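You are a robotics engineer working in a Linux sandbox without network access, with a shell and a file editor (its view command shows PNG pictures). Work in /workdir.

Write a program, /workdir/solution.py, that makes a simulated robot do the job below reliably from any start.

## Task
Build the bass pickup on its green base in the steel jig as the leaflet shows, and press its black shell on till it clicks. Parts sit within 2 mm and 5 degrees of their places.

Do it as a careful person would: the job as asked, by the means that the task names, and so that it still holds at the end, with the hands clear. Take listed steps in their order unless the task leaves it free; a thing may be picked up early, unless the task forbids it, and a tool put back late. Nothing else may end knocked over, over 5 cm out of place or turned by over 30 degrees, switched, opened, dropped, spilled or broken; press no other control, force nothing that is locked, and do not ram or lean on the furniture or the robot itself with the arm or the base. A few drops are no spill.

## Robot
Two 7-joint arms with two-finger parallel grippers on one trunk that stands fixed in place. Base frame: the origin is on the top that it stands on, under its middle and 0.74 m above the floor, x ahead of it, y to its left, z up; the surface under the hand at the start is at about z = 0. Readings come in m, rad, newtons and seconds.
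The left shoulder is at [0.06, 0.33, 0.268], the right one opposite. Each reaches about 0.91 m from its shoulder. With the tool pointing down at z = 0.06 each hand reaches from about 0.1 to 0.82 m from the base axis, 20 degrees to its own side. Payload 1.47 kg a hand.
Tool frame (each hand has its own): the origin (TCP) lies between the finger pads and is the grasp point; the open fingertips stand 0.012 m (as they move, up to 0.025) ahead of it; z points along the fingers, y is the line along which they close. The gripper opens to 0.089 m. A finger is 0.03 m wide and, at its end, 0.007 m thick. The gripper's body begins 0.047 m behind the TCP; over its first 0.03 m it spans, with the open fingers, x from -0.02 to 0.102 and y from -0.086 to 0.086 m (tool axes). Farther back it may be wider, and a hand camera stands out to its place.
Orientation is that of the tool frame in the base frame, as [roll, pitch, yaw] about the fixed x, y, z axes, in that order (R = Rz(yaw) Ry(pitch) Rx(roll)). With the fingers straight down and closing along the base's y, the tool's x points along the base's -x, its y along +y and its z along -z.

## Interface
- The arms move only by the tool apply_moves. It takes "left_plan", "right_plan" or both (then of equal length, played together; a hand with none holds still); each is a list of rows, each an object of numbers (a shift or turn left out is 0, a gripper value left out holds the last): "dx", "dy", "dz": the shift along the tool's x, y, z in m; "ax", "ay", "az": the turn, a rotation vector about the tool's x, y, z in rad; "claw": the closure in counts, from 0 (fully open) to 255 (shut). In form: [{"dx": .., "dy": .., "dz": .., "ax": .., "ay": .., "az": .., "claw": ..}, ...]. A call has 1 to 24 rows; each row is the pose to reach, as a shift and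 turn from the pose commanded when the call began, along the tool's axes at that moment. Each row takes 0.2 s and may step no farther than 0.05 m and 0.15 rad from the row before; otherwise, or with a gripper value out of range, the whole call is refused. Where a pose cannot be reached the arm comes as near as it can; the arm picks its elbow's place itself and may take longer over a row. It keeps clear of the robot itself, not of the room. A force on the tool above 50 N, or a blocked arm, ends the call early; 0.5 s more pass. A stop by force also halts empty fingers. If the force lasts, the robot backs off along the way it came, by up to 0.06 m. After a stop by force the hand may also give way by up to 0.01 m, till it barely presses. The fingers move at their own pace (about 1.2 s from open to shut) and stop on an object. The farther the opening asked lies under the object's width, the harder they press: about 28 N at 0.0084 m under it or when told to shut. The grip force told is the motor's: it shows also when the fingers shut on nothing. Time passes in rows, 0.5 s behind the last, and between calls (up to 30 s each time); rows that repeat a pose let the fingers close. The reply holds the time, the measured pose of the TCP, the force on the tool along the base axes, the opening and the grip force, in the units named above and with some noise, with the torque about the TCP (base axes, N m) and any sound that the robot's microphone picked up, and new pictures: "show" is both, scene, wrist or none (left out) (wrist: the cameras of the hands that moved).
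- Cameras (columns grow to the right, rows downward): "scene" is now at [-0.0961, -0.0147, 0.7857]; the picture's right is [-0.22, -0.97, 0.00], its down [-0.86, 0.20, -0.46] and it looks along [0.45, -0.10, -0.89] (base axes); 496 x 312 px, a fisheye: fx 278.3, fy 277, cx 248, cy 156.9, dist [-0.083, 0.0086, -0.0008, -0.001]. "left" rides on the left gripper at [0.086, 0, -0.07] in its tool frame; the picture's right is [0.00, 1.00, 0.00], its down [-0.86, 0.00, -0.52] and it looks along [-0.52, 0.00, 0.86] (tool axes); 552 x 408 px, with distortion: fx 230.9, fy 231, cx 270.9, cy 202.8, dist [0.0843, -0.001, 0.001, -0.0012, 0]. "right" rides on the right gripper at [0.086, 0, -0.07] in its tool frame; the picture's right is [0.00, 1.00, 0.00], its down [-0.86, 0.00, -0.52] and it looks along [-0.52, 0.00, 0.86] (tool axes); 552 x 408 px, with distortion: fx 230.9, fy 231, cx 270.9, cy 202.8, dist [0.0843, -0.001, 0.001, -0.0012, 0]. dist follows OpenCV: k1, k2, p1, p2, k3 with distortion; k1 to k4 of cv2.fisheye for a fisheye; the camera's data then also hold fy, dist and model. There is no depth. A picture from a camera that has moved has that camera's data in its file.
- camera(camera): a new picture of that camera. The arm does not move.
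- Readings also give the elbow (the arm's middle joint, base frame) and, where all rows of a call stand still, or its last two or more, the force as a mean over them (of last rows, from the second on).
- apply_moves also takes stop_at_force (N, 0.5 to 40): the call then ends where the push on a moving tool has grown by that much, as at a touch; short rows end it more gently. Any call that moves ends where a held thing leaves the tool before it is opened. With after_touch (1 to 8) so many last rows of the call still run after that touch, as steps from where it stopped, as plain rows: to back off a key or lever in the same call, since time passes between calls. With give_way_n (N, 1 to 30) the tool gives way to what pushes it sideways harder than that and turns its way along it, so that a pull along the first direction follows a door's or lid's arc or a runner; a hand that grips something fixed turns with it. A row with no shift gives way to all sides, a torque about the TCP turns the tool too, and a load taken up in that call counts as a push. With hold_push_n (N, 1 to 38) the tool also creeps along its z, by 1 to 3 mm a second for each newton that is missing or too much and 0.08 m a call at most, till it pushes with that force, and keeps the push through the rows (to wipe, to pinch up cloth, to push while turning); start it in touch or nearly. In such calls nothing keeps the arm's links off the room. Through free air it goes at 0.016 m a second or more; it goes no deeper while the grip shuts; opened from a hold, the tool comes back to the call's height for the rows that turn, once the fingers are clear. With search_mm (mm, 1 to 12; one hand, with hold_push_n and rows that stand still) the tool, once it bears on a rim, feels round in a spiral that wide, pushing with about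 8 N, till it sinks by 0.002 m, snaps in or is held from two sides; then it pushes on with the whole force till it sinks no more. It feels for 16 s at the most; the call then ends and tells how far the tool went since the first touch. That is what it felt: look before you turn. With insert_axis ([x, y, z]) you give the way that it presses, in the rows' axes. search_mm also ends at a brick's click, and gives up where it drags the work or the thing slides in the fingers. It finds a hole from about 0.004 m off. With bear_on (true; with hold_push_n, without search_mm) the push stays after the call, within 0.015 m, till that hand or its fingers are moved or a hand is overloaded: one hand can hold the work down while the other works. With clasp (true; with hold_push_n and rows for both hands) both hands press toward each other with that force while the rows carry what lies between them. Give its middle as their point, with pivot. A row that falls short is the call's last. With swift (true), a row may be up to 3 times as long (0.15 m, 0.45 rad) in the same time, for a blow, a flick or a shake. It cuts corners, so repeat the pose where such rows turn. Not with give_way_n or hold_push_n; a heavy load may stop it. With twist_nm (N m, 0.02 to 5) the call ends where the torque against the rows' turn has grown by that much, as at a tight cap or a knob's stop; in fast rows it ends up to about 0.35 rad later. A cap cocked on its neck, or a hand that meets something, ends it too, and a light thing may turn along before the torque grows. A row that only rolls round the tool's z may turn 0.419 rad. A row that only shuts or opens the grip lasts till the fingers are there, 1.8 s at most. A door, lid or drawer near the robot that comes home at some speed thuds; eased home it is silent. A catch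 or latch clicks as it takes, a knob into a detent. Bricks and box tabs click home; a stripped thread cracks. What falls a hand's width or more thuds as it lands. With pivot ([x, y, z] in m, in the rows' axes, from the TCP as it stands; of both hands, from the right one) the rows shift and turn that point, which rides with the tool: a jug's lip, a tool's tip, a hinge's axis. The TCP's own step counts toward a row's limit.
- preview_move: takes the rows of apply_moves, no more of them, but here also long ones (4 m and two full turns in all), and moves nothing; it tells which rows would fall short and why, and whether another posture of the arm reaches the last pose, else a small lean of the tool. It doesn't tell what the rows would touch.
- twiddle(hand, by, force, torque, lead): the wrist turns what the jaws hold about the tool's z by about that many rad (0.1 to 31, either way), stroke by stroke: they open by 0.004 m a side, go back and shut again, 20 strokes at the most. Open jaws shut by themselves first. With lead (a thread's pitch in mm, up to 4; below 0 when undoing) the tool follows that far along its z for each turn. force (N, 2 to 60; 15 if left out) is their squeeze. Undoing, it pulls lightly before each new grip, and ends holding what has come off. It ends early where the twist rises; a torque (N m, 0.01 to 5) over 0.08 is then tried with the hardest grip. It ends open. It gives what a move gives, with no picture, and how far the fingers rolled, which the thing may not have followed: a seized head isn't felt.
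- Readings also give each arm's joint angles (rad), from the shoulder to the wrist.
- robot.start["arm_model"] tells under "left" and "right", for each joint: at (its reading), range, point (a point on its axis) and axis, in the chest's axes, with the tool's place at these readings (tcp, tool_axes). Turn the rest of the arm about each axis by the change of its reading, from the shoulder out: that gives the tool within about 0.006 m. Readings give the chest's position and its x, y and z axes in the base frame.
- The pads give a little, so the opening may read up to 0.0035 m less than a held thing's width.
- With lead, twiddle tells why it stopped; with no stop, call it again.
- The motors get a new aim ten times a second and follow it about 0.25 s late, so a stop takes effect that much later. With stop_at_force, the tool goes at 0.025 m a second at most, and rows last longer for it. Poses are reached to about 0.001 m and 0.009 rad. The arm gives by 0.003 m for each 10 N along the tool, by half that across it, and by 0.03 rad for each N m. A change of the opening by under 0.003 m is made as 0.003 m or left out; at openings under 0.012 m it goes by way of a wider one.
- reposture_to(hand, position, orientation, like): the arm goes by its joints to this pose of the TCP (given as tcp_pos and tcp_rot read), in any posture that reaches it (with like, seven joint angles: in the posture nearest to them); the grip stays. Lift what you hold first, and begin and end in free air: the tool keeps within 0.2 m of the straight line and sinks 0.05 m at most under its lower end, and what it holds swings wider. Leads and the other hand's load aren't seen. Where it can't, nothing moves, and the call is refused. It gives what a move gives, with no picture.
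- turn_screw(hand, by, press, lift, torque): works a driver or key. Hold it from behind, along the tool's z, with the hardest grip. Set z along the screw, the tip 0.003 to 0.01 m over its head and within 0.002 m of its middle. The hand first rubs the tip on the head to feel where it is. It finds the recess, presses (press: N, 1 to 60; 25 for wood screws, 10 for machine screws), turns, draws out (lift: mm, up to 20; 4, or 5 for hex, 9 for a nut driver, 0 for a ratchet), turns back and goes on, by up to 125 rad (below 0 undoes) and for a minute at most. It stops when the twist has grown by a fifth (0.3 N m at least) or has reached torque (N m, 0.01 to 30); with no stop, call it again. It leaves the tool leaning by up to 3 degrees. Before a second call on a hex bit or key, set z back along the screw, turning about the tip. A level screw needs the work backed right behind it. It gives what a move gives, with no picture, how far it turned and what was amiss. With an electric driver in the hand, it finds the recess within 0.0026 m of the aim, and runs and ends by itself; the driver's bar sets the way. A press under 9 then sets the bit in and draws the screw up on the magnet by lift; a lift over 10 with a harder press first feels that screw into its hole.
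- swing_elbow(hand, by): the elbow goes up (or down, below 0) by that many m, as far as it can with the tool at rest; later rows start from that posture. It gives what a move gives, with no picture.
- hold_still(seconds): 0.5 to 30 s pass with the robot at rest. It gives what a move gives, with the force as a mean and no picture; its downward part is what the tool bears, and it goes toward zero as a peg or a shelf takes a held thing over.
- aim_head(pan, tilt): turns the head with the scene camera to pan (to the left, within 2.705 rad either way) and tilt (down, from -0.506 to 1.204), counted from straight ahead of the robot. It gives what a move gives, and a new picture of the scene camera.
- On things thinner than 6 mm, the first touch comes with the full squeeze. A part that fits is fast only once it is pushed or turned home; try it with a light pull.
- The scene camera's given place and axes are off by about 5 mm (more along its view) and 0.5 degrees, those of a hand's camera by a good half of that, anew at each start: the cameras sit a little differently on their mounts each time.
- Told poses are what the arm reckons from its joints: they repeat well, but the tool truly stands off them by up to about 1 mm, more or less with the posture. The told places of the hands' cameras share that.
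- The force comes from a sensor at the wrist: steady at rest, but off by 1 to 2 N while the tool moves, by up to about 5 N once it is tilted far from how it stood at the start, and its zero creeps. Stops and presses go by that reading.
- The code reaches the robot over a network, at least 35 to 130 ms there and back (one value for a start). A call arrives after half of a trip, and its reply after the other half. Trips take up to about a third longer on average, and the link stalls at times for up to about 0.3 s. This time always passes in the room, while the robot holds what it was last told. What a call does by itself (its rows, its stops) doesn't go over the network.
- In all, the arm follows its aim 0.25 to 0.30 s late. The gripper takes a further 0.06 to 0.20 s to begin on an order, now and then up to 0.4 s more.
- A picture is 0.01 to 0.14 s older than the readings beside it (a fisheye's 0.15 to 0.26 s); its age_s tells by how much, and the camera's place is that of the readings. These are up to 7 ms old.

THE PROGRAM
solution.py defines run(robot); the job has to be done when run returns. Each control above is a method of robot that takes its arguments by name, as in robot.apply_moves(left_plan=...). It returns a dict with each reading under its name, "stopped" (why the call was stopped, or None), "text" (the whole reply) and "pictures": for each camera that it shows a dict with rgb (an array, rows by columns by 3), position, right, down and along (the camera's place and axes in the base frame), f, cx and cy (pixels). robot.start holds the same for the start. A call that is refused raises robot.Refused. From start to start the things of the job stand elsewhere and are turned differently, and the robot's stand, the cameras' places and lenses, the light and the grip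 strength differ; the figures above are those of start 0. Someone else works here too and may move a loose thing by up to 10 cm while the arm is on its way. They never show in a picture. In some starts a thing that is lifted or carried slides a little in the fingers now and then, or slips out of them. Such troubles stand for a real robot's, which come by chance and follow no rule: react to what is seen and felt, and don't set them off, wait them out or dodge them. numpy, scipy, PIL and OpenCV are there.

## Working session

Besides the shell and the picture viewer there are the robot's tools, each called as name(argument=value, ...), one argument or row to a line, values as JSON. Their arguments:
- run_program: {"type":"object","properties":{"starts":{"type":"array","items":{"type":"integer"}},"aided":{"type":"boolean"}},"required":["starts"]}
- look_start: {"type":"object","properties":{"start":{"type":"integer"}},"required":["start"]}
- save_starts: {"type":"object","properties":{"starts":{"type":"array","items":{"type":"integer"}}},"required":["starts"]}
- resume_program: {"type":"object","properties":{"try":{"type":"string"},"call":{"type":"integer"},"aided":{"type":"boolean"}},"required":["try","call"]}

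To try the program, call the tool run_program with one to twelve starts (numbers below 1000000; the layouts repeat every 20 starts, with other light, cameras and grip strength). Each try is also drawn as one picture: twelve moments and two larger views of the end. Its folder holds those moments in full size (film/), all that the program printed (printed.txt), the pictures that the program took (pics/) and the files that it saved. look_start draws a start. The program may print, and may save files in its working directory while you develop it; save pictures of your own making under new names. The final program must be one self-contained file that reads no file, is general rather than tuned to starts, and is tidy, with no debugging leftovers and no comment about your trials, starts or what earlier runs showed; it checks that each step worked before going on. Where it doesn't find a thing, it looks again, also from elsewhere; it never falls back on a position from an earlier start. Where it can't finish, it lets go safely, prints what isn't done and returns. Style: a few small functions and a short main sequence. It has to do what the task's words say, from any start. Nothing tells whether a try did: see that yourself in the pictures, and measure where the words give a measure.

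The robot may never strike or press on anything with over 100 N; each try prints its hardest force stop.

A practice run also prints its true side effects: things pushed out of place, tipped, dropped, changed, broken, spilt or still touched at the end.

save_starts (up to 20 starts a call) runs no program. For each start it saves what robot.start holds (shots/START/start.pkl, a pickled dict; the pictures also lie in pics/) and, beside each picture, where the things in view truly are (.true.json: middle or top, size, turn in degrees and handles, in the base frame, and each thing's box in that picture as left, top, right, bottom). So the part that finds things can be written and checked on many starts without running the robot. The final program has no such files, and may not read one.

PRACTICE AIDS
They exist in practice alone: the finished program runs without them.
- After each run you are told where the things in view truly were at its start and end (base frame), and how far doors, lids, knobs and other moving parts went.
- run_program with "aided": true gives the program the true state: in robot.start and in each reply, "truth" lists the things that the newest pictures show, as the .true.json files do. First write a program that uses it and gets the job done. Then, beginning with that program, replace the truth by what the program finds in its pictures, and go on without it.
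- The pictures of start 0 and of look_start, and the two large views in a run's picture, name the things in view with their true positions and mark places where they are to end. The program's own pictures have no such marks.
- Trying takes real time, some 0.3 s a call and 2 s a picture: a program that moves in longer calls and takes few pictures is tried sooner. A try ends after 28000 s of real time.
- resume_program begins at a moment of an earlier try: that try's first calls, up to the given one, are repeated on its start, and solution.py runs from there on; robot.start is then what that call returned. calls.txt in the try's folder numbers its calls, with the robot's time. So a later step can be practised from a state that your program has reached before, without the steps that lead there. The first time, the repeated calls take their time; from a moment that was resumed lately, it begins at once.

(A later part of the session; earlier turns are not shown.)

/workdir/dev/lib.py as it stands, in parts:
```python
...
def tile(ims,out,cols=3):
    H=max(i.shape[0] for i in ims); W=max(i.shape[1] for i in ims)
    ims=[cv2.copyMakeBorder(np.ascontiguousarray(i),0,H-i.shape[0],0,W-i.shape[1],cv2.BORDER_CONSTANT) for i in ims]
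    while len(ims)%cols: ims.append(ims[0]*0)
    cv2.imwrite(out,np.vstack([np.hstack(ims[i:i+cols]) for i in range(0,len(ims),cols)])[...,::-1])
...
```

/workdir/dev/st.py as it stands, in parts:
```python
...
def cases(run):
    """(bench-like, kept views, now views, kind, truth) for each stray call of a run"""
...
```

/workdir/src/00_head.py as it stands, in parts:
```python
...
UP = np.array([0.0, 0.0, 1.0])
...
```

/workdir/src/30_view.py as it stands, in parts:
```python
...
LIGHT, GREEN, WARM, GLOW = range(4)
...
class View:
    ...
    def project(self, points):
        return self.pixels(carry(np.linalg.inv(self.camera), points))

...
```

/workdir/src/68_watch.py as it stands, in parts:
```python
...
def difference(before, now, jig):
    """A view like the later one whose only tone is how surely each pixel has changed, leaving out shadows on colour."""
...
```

View /workdir/tmp/a.png

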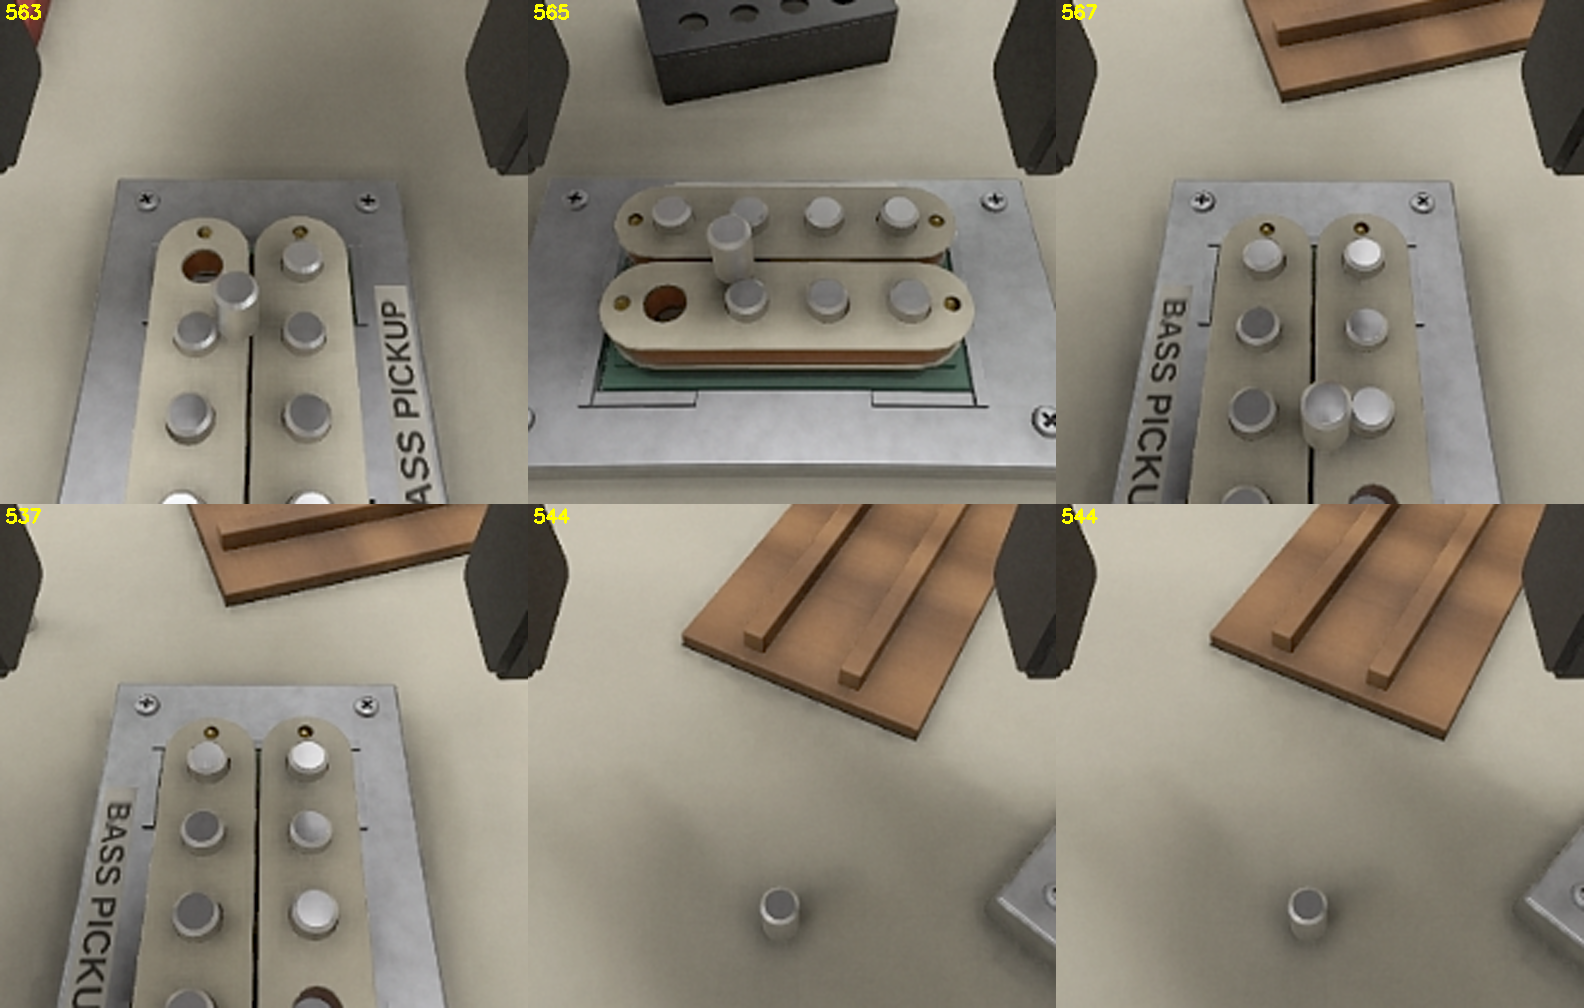

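```bash
cd /workdir/dev; grep -n "STEP 13" ../runs/029_start4/log.txt; awk '/STEP 13/{f=1} f' ../runs/029_start4/log.txt | head -36 | cut -c1-230
```

```text
276:891 STEP 13 shell
891 STEP 13 shell
894 round ()
896 round ()
898 round ((shel <383.5 -62.1 0.0|0.0 0.0 90.0> 0.66))
900 pick shell right <384.5 -61.1 0.0|0.0 0.0 90.0> 0.90 0.00 0 0.00 0
905   fit <384.8 -62.0 -0.9|0.0 -0.0 88.6> 0.98 1 TRUE [1.0 -0.2 0.9] yaw 0 tilt 0
908   down [-0.1 0.2 -0.3] [0.3 -0.2 -0.1] False
911 DROP way <1.0 66.3 50.6|-0.1 -0.1 179.3>
912 !! dropped on purpose
916   lost [([0.426, -0.066, 0.011], 0.0, -93.0, 180)]
923   shows 13 0.00 TRUE [-5.2 -136.0 -14.9] yaw -3 tilt 180
923   stray shell <372.4 -62.0 0.9|9.8 0.9 -90.4> 0.73 TRUE [3.7 52.7 -9.9] yaw -3 tilt 180
923   stray shell <384.7 -61.9 11.4|-33.1 -1.3 34.3> 0.07 TRUE [31.5 -15.7 -24.8] yaw 53 tilt 180
926 round ((shel <425.1 -65.3 0.0|0.0 0.0 87.0> 0.93))
929 pick shell right <426.1 -65.8 0.0|0.0 0.0 87.0> 0.93 180.00 0 0.00 0
934   fit <425.7 -65.1 -1.2|-0.0 0.0 87.0> 0.91 1 TRUE [-0.9 -0.4 1.2] yaw 0 tilt 180
937   down [0.3 0.2 0.0] [0.3 -0.2 0.0] False
941   load <-0.2 0.2 0.5|-0.0 -0.4 0.0> 0.95 TRUE [1.4 -0.4 1.2] yaw 0 tilt 180
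941   base <0.6 -0.6 0.3|-0.0 -0.0 0.0> 0.25 TRUE [-0.7 1.0 11.4] yaw 0 tilt 0
943   miss [0.3 -0.1 0.0] TRUE [1.7 0.1 25.9] yaw 0 tilt 179
944   in 33.12 14.50 [0.1 -0.1 0.5] True
945   search 32.73 [3.1 -1.4] [-8.0 1.0 7.1] 
945 !! the shell does not go in
948   put <285.0 -235.1 0.0|0.0 0.0 90.9> [-0.0 0.1 -0.6] [0.2 -0.1 0.4] 52.10
954   lost [([0.285, -0.233, 0.011], 0.0, 91.0, 180)]
961   shows 13 0.07 TRUE [-172.3 4.5 -15.0] yaw 1 tilt 180
961   stray shell <371.0 -63.8 0.2|-7.6 0.5 89.9> 0.73 TRUE [-169.4 85.2 9.5] yaw 1 tilt 180
961   stray shell <287.0 -179.5 16.6|-30.8 -7.8 87.8> 0.16 TRUE [-55.3 4.7 -8.0] yaw 3 tilt 180
963 round ((shel <285.5 -232.7 0.0|0.0 0.0 90.0> 0.93))
965 pick shell right <285.0 -233.2 0.0|0.0 0.0 90.0> 0.92 180.00 0 0.00 0
970   fit <285.0 -233.0 -1.6|-0.0 0.0 90.8> 0.68 1 TRUE [-0.0 0.0 1.6] yaw 0 tilt 180
973   down [-0.4 -0.1 0.1] [0.4 0.2 0.0] False
977   load <-0.3 0.1 -1.2|-0.0 -0.6 -0.1> 0.84 TRUE [0.8 -0.2 -1.0] yaw 0 tilt 180
977   base <1.2 -0.4 0.3|-0.0 -0.0 -0.0> 0.25 TRUE [-1.3 0.7 11.4] yaw 0 tilt 0
979   miss [-0.0 -0.4 -0.0] TRUE [1.4 0.3 26.9] yaw 0 tilt 179
980   in 33.72 14.50 [0.1 -0.5 0.6] True
```

```bash
cd /workdir; for s in 6 14 16; do echo == $s; grep -B5 -A2 "opening" runs/029_start$s/log.txt | grep -v "^--" | grep -v '!!' | cut -c1-200; done
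```

```text
== 6
66 pick keeper bar left <416.5 184.0 14.0|0.0 0.0 102.0> 0.91 0.00 0 0.00 0
71   fit <416.7 180.0 24.8|0.0 -26.7 101.9> 0.53 32 TRUE [-1.4 -1.2 -11.3] yaw 0 tilt 0
71 pick keeper bar left <416.7 180.0 24.8|0.0 -26.7 101.9> 0.91 180.00 0 0.00 0
76   fit <417.4 177.0 27.9|0.0 1.5 102.0> 0.61 33 TRUE [7.3 -1.0 -13.7] yaw 0 tilt 0
79   down [0.4 0.1 -0.1] [0.0 -0.3 0.1] False
81   opening 0.00 <417.3 177.5 80.6|180.0 -0.2 -78.1> 
85   lost [([0.363, 0.173, 0.018], 0.014, -78.0, 0), ([0.417, 0.184, 0.018], 0.014, -78.0, 0)]
666   shows 13 0.58 TRUE [0.1 -23.5 -3.6] yaw -0 tilt 26
669   touch 9.69 4 False
670   stray shell <314.6 -8.0 31.6|-9.5 0.2 -88.3> 0.68 TRUE [1.1 4.6 -19.1] yaw -2 tilt 26
670 pick shell right <314.6 -8.0 31.6|-9.5 0.2 -88.3> 0.68 0.00 0 0.00 0
677   down [0.3 -0.8 -1.6] [0.6 0.6 0.2] False
679   opening 0.00 <317.6 -6.7 82.6|179.8 0.0 -88.4> stopped in row 2 (right hand): the held 
683   lost [([0.339, -0.008, 0.026], 0.0, 90.0, 42)]
690   shows 13 0.15 TRUE [0.9 -46.5 -15.6] yaw -0 tilt 42
690   stray shell <336.4 -8.2 15.6|1.9 2.4 -88.6> 0.65 TRUE [0.5 2.1 -15.6] yaw -1 tilt 42
690 pick shell right <336.4 -8.2 15.6|1.9 2.4 -88.6> 0.65 0.00 0.50 -32.20 0.50
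698   down [0.6 0.0 2.5] [0.7 0.6 0.1] True
701   opening 0.00 <335.0 27.3 85.4|-179.9 -28.5 -88.7> stopped in row 3 (right hand): the held 
705   lost [([0.363, -0.022, 0.017], 0.0, 85.0, 15)]
== 14
99   base <0.0 -0.7 0.0|-0.0 0.0 0.3> 0.73 TRUE [-0.2 1.4 11.8] yaw -0 tilt 0
99 STEP 1 keeper bar
105 pick keeper bar left <380.0 246.3 14.0|0.0 0.0 111.0> 0.93 0.00 0 0.00 0
110   fit <379.3 246.5 15.3|-0.0 0.0 111.9> 0.71 1 TRUE [0.0 1.4 -1.3] yaw 0 tilt 0
113   down [-0.4 0.2 -0.4] [0.5 0.2 -0.5] False
117   opening 0.00 <317.6 68.1 79.0|179.9 0.0 -61.4> stopped (left hand): the held thing left
121   lost [([0.352, 0.08, 0.012], 0.0, 161.0, 14), ([0.279, 0.04, 0.019], 0.015, 90.0, 0)]
130   shows 1 0.01 TRUE [0.2 22.6 0.2] yaw -0 tilt 0
130   stray keeper bar <349.0 80.9 7.9|0.0 -13.2 162.1> 0.57 TRUE [-4.9 -0.1 -7.0] yaw -1 tilt 14
130 pick keeper bar right <349.0 80.9 7.9|0.0 -13.2 162.1> 0.57 180.00 0 15.84 0
137   down [0.7 -0.5 -2.9] [-0.4 0.0 0.1] False
139   opening 0.00 <365.5 76.1 69.8|-180.0 0.1 -17.9> stopped in row 5 (right hand): the held 
144   lost [([0.359, 0.082, 0.004], 0.0, 110.0, 0), ([0.279, 0.04, 0.019], 0.015, 90.0, 0)]
== 16
513   base <0.8 -0.5 0.5|-0.0 -0.0 -0.1> 0.48 TRUE [-1.9 -0.8 11.1] yaw -0 tilt 0
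513 STEP 10 pole piece
516 pick pole piece right <230.5 -90.1 0.0|0.0 0.0 0.0> 0.83 0.00 0 0 0
521   fit <231.5 -90.9 -0.2|0.0 0.0 0.0> 0.62 1 TRUE [-0.5 1.9 0.2] yaw 84 tilt 0
524   down [0.1 -0.1 -0.2] [0.1 -0.4 -0.3] False
527   opening 0.00 <262.0 -43.2 92.6|179.9 0.1 36.0> stopped (right hand): the held thing lef
531   lost [([0.238, -0.07, 0.005], -0.002, -50.0, 90)]
```

```bash
cd /workdir; grep -H "stray" runs/029*/log.txt | grep pole | sed 's/runs.029_//; s/.log.txt//' | cut -c1-170; grep -H "stray" runs/027*/log.txt | grep pole | sed 's/runs.027_//; s/.log.txt//' | cut -c1-170 | head -30; cat dev/st2.py
```

```text
start10:355   stray lying pole piece <240.0 116.0 5.6|0.0 46.3 113.4> -0.06 TRUE [35.8 18.2 29.4] yaw -25 tilt 0
start10:567   stray lying pole piece <297.1 29.1 37.9|0.0 46.2 -174.5> 0.23 TRUE [4.4 0.9 -1.1] yaw -0 tilt 0
start16:538   stray lying pole piece <242.4 115.2 4.9|0.0 46.5 112.3> -0.06 TRUE [-52.0 -16.0 -30.0] yaw -39 tilt 0
start16:644   stray lying pole piece <241.1 114.3 5.9|0.0 -46.3 -66.8> -0.06 TRUE [51.3 16.7 -30.5] yaw -40 tilt 0
start4:331   stray pole piece <237.9 -14.6 7.1|0.0 0.0 0.0> 0.09 TRUE [41.1 -16.4 14.9] yaw -90 tilt 0
start4:439   stray lying pole piece <241.1 20.2 6.9|0.0 45.6 162.1> 0.02 TRUE [-47.1 37.0 -26.4] yaw -72 tilt 0
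start4:504   stray lying pole piece <239.2 -138.5 5.7|0.0 44.9 -112.5> -0.06 TRUE [-80.0 2.0 -56.6] yaw 66 tilt 0
start4:623   stray lying pole piece <239.9 -137.7 6.4|0.0 45.2 -112.4> -0.06 TRUE [9.8 -83.2 -2.1] yaw 38 tilt 90
start4:828   stray lying pole piece <240.3 -138.4 5.2|0.0 45.1 -111.9> -0.06 TRUE [-54.1 16.6 -30.6] yaw 37 tilt 0
start6:493   stray lying pole piece <302.1 23.1 34.7|-0.0 8.4 -55.0> 0.45 TRUE [1.8 -0.7 -6.5] yaw -78 tilt 46
start6:519   stray lying pole piece <240.8 65.7 4.7|0.0 46.3 113.2> -0.06 TRUE [29.2 -7.6 23.7] yaw -4 tilt 0
start6:577   stray lying pole piece <287.4 0.3 35.4|0.0 13.6 53.5> 0.09 TRUE [0.0 -3.5 -1.4] yaw 24 tilt 0
start6:613   stray lying pole piece <289.0 -0.7 35.6|-0.0 -5.3 8.9> 0.09 TRUE [3.6 -1.9 -2.0] yaw 67 tilt 0
start6:656   stray lying pole piece <299.4 -0.2 35.5|0.0 11.5 43.9> 0.17 TRUE [-1.9 1.1 -1.9] yaw 32 tilt 0
start6:692   stray lying pole piece <298.7 0.8 35.4|0.0 3.3 2.1> 0.18 TRUE [-1.7 -0.7 -1.5] yaw 70 tilt 0
start6:782   stray lying pole piece <307.2 1.4 33.8|0.0 2.2 9.8> 0.44 TRUE [-1.1 -0.1 -3.9] yaw 72 tilt 75
start6:806   stray lying pole piece <242.9 -87.9 5.9|0.0 -45.9 69.0> -0.06 TRUE [-24.3 80.3 15.1] yaw 13 tilt 90
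start6:882   stray lying pole piece <243.5 -87.6 5.9|0.0 -46.1 69.6> -0.06 TRUE [-23.9 81.1 14.9] yaw 12 tilt 90
start6:913   stray lying pole piece <242.6 -89.1 5.3|-0.0 -45.8 69.8> -0.06 TRUE [-22.2 80.8 13.8] yaw 12 tilt 90
start6:960   stray lying pole piece <241.0 66.0 5.4|0.0 -46.3 -67.7> -0.06 TRUE [51.7 18.6 -30.0] yaw -82 tilt 0
start6:989   stray lying pole piece <242.2 -84.3 5.0|0.0 46.6 -111.7> -0.06 TRUE [26.2 -77.9 18.9] yaw 14 tilt 90
start6:1011   stray lying pole piece <241.5 -85.0 5.2|-0.0 -46.7 68.0> -0.06 TRUE [76.9 -3.5 -56.9] yaw -56 tilt 0
start6:1048   stray lying pole piece <244.5 69.5 5.8|-0.0 45.7 110.7> -0.06 TRUE [-52.7 -15.7 -30.8] yaw -81 tilt 0
start6:1079   stray lying pole piece <242.9 -88.1 5.9|0.0 46.0 -110.5> -0.06 TRUE [23.6 -80.6 14.5] yaw 12 tilt 90
start6:1111   stray lying pole piece <241.8 -84.7 5.8|-0.0 -46.6 68.3> -0.06 TRUE [-26.4 77.8 18.1] yaw 14 tilt 90
start6:1143   stray lying pole piece <241.8 -88.7 5.9|0.0 -45.7 69.4> -0.06 TRUE [-23.2 79.7 13.8] yaw 13 tilt 90
start6:1219   stray lying pole piece <242.4 -88.3 6.2|0.0 -45.9 68.9> -0.06 TRUE [-24.1 79.9 14.6] yaw 13 tilt 90
start6:1250   stray lying pole piece <242.5 66.9 6.5|-0.0 -46.0 -68.1> -0.06 TRUE [51.1 17.3 -30.7] yaw -82 tilt 0
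start6:1287   stray lying pole piece <242.6 62.9 6.7|-0.0 -46.8 -67.4> -0.06 TRUE [48.1 18.0 -28.9] yaw -83 tilt 0
start6:1451   stray lying pole piece <273.8 -48.5 35.4|-0.0 21.9 -87.5> 0.26 TRUE [-0.9 0.2 -1.8] yaw -47 tilt 180
start6:1484   stray lying pole piece <241.9 66.0 6.0|0.0 -46.2 -68.0> -0.06 TRUE [0.8 -35.0 -12.5] yaw -75 tilt 90
start6:1598   stray lying pole piece <249.9 -83.3 12.4|0.0 -45.7 71.3> -0.06 TRUE [42.9 -14.4 -30.2] yaw -85 tilt 0
start6:1637   stray lying pole piece <242.1 -87.1 6.4|0.0 -46.0 68.8> -0.06 TRUE [51.9 -17.9 -31.2] yaw -83 tilt 0
start6:1688   stray lying pole piece <242.0 -85.6 6.3|0.0 -46.4 68.5> -0.06 TRUE [50.9 -18.3 -30.6] yaw -83 tilt 0
start6:1720   stray lying pole piece <243.5 -87.3 5.6|0.0 -46.1 69.0> -0.06 TRUE [52.1 -16.8 -30.6] yaw -83 tilt 0
start6:1774   stray lying pole piece <243.5 69.2 5.8|0.0 -45.6 -68.5> -0.06 TRUE [54.3 15.1 -32.3] yaw -81 tilt 0
start6:1805   stray lying pole piece <244.1 -87.7 5.8|0.0 -46.0 69.7> -0.06 TRUE [52.0 -16.8 -30.5] yaw -84 tilt 0
start6:1833   stray lying pole piece <240.9 67.6 5.6|0.0 46.1 112.4> -0.06 TRUE [-54.0 -17.2 -32.3] yaw -81 tilt 0
start6:1861   stray lying pole piece <244.4 -89.0 5.1|0.0 46.1 -109.8> -0.06 TRUE [-53.2 16.5 -30.9] yaw -84 tilt 0
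from st import *
import types,time
NAMES = {"keeper bar": "keeper", "ferrite bar": "ferrite", "coil": "coil", "pole piece": "pole p", "shell": "shell"}
def watch_of(c):
    w=Watch.__new__(Watch); w.bench=types.SimpleNamespace(fixed=c['fixed'],tried_on=lambda t:[]); w.hand=types.SimpleNamespace(jig=c['jig'])
    w.changes=[difference(a,b,c['jig']) for a,b in zip(c['kept'],c['now'])]; w.views=dict(enumerate(c['now'])); w.kept=dict(enumerate(c['kept'])); return w
import lib
if __name__=='__main__':
  for run in sys.argv[1:]:
    seen=set()
    for c in cases(run):
        T=[t for t in c['truth'] if NAMES[c['kind'].name] in t['name'] and np.abs(np.array(t['centre'][:2])-c['jig'][:2,3]).max()<0.13]
        T=[t for t in T if not any(f.kind is c['kind'] and np.linalg.norm(f.pose[:2,3]-t['centre'][:2])<0.003 for f in c['fixed'])]
        key=(len(c['fixed']),)+tuple(sorted(tuple(np.round(np.array(t['centre'])/0.004)) for t in T))
        if c['shows']>0.7 or key in seen: continue
        seen.add(key); got=[]
        lib.note=lambda *a,**k: got.append(k['true']+(a[3],))
        t0=time.time(); r=watch_of(c).stray(c['kind']); got=got[-1:] if r else got; s=Thing(*got[0][:2]); m=s.middle()
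        line='%s %d %s %s score %.2f %s'%(run,c['n'],s.kind.name,show(frame(m-c['jig'][:3,3],axes=s.pose[:3,:3])).round(0),got[0][2],'YES' if r else 'no')
        if T:
            t=min(T,key=lambda t:np.linalg.norm(t['centre']-m))
            line+=' err %s yaw %.0f tilt %s'%((turn(heading(s.pose)*UP).T@(t['centre']-m)*1000).round(1),(t['yaw']-np.degrees(heading(s.pose))+90)%180-90,t['tilt'])
        print(line,'%.1fs'%(time.time()-t0))
```

```bash
cd /workdir/dev; cat st.py
```

```text
from lib import *
import re
def cases(run):
    """(bench-like, kept views, now views, kind, truth) for each stray call of a run"""
    d=glob.glob('/workdir/runs/%s*'%run)[0]; P=runpics(run); M=mounts(run)['right']
    L=open(d+'/log.txt').read().split('\n'); out=[]; R=[n for n in P if P[n]['cam']=='right']
    KINDS={k.name:k for k in list(globals().values()) if isinstance(k,Kind)}
    for l in L:
        w=l.split()
        if len(w)<2: continue
        if w[1]=='STEP':
            n0=int(w[0]); S=pickle.load(open(d+'/state_%d.pkl'%n0,'rb')); kind=STEPS[int(w[2])].kind
            kept=[n for n in R if n<=n0]
        if w[1]=='shows':
            n=int(w[0]); now=[k for k in R if k<=n][-3:]
            ref=[min(kept[::-1][:6],key=lambda k:np.abs(np.array(P[k]['position'])-P[m]['position']).max()>0.004) for m in now]
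            T={tuple(t['centre']):t for m in now for t in P[m]['truth']}
            out.append(dict(n=n,S=S,kind=kind,fixed=[Thing(KINDS[k],p,s) for k,p,s in S['fixed']],jig=S['hands'][0][0],shows=float(w[3]),
                 kept=[View(P[k],M,0.089) for k in ref],now=[View(P[k],M,0.089) for k in now],truth=list(T.values())))
    return out
if __name__=='__main__':
    ims=[]
    for run,n in [a.split(':') for a in sys.argv[1:]]:
        c=min(cases(run),key=lambda c:abs(c['n']-int(n)))
        for a,b in list(zip(c['kept'],c['now']))[:3:2]:
            D=difference(a,b,c['jig'])
            ims+= [(255*(b.rgb/255.)**.75).astype(np.uint8)[::-1,::-1], np.dstack([np.nan_to_num(D.tones,nan=.3)*255]*3).astype(np.uint8)[::-1,::-1]]
    tile([cv2.resize(i,None,fx=.8,fy=.8) for i in ims],'/workdir/tmp/a.png',4)
```

```bash
cd /workdir/dev; cat > st3.py <<'E'
from st import *
ims=[]
for run,n in [a.split(':') for a in sys.argv[1:]]:
    c=min(cases(run),key=lambda c:abs(c['n']-int(n)))
    for a,b in list(zip(c['kept'],c['now']))[:2]:
        D=difference(a,b,c['jig']); u,v=b.project(c['jig'][:3,3]+.034*UP).astype(int); s=np.s_[max(v-70,0):v+70,u-70:u+70]
        W=np.clip((b.tones[...,WARM]-np.nanmedian(b.tones[s][...,WARM]))*3+.6,0,1)
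        ims+= [(255*(b.rgb/255.)**.75).astype(np.uint8)[s][::-1,::-1], np.dstack([np.nan_to_num(W)*255]*3).astype(np.uint8)[s][::-1,::-1], np.dstack([np.nan_to_num(D.tones,nan=.3)*255]*3).astype(np.uint8)[s][::-1,::-1]]
tile([cv2.resize(i,None,fx=2,fy=2,interpolation=cv2.INTER_CUBIC) for i in ims],'/workdir/tmp/a.png',6)
E
python st3.py 027_start6:577 027_start6:493 029_start10:567 027_start6:782
```

```text
(no output)
```

View /workdir/tmp/a.png

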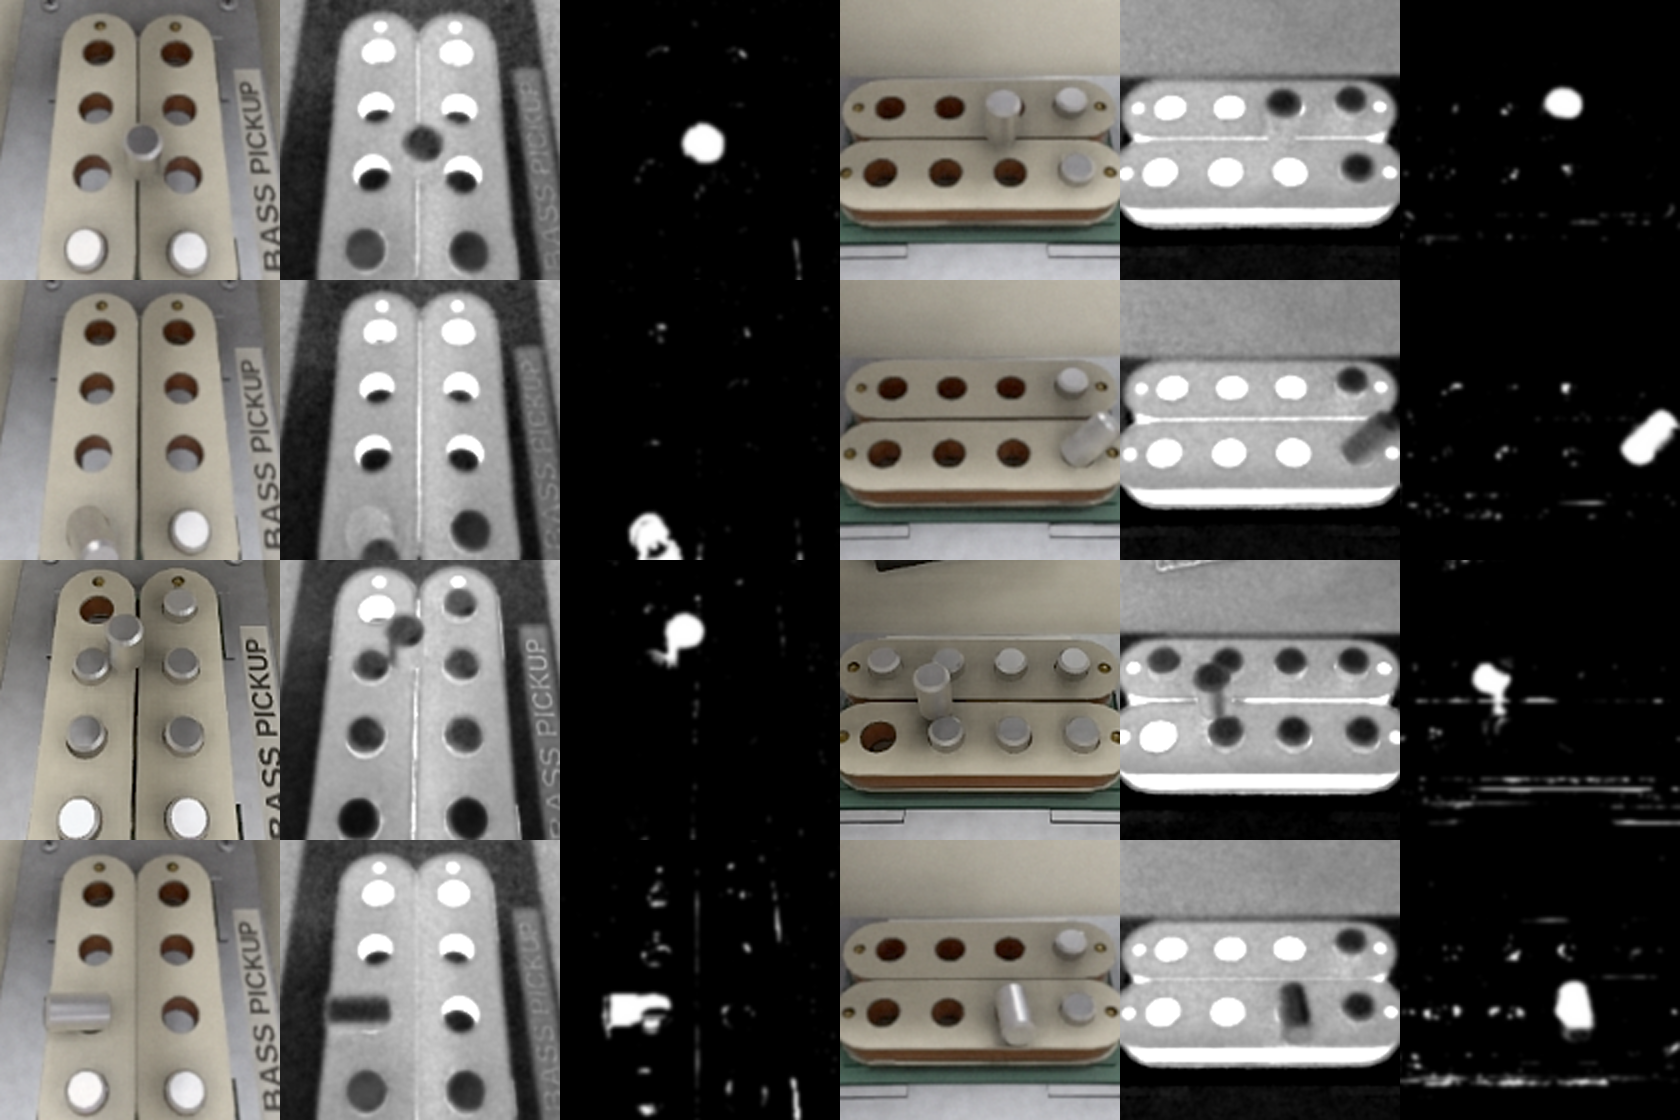

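```bash
cd /workdir; awk '$1>=360 && $1<=428' runs/029_start4/log.txt | grep -v REFUSED | cut -c1-170; echo;  awk '$1>=535 && $1<=608' runs/029_start4/log.txt | cut -c1-170; sed -n '366,386p' runs/029_start4/calls.txt | cut -c1-260
```

```text
362   touch -0.31 4 False
363   base <-0.0 -0.2 0.1|-0.0 -0.0 -0.0> 0.51 TRUE [-0.1 0.5 11.5] yaw 0 tilt 0
363 STEP 7 pole piece
366 pick lying pole piece right <225.3 35.4 0.0|0.0 0.0 87.0> 0.70 180.00 0 0 1.20
369 pick lying pole piece right <225.3 35.4 0.0|0.0 0.0 87.0> 0.70 0.00 0 5.00 0
373   fit <223.9 35.6 -0.0|-0.0 -0.0 87.2> 0.24 1 TRUE [0.5 -1.1 -1.0] yaw -87 tilt 90
376   down [0.5 0.1 1.8] [-0.2 0.2 0.4] True
381   put <160.0 -85.1 0.0|0.0 0.0 87.3> [0.7 -0.3 0.2] [-0.6 -0.4 1.0] 9.20
386 pick lying pole piece right <159.5 -85.6 0.0|0.0 0.0 87.0> 0.73 180.00 0 0 1.20
402   fit <159.7 -85.1 -0.0|0.0 0.0 86.8> 0.66 1 TRUE [0.1 -0.3 -1.0] yaw -90 tilt 90
405   down [-0.6 -0.5 1.9] [0.9 -1.0 2.9] True
412   put <160.0 -85.1 0.0|0.0 0.0 86.4> [0.3 0.3 1.1] [0.1 -0.1 1.1] 9.20
417 pick pole piece right <161.0 -84.1 0.0|0.0 0.0 0.0> 0.85 285.00 0 0 0
422   fit <160.6 -84.9 -0.1|0.0 -0.0 -0.0> 0.89 1 TRUE [0.4 -0.1 0.1] yaw 11 tilt 180
425   down [0.2 0.4 0.3] [-0.1 0.2 -0.3] False
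428   opening 0.00 <176.4 -76.4 87.2|179.8 0.2 -48.9> stopped (right hand): the held thing lef
428 !! the pole piece is not in the fingers

536   touch -0.38 4 False
537   base <0.7 -0.7 0.3|-0.0 -0.0 -0.2> 0.45 TRUE [-0.8 0.1 11.4] yaw 0 tilt 0
537 STEP 9 pole piece
543 pick lying pole piece left <132.4 -181.8 0.0|0.0 0.0 105.0> 0.75 180.00 0 0 0.30
548   fit <132.1 -182.2 -0.0|-0.0 0.0 104.5> 0.62 1 TRUE [-1.3 -1.7 -2.0] yaw 87 tilt 90
551   down [-0.3 -0.2 1.5] [0.1 0.0 0.7] True
556   put <160.0 -110.1 0.0|0.0 0.0 -30.3> [0.3 -0.1 -0.2] [0.1 0.4 0.8] 9.20
561 pick lying pole piece left <159.5 -109.1 0.0|0.0 0.0 153.0> 0.71 180.00 0 0 0
566   fit <160.2 -109.8 -0.0|0.0 -0.0 153.1> 0.32 1 TRUE [-1.7 -0.6 -2.0] yaw 87 tilt 90
569   down [0.3 0.0 1.5] [0.1 0.5 1.0] True
574   put <160.0 -110.1 0.0|0.0 0.0 17.9> [0.5 -0.1 -0.0] [-0.2 0.5 0.7] 9.20
579 pick lying pole piece left <161.0 -109.1 0.0|0.0 0.0 15.0> 0.74 0.00 0 0 1.20
580 pick lying pole piece left <161.0 -109.1 0.0|0.0 0.0 15.0> 0.74 0.00 0 0 0
584   fit <161.0 -109.5 0.0|0.0 -0.0 16.0> 0.62 1 TRUE [0.6 -1.8 -2.0] yaw -88 tilt 90
587   down [0.2 0.2 1.6] [-0.1 0.3 1.1] True
592   put <160.0 -110.1 0.0|0.0 0.0 16.1> [0.2 0.0 -0.1] [-0.1 0.6 0.9] 9.20
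599 pick pole piece right <460.0 -453.1 0.0|0.0 0.0 0.0> 0.80 0.00 0 0 0
604   fit <459.8 -452.3 -0.3|-0.0 -0.0 0.0> 0.69 1 TRUE [-0.8 0.3 0.3] yaw 17 tilt 0
607   down [0.5 0.1 0.5] [-0.1 -0.1 0.0] False
366 557.6 s camera
367 560.3 s apply_moves
368 563.1 s reposture_to
369 565.4 s reposture_to
370 568.7 s reposture_to
371 568.8 s preview_move
372 570.5 s apply_moves
373 570.6 s camera
374 571.4 s apply_moves
375 573.2 s apply_moves
376 573.3 s camera
377 574.0 s apply_moves
378 575.4 s apply_moves
379 577.2 s apply_moves
380 578.7 s reposture_to
381 583.7 s apply_moves
382 584.9 s apply_moves
383 586.4 s apply_moves
384 590.9 s reposture_to
385 592.7 s apply_moves
386 592.7 s camera
```

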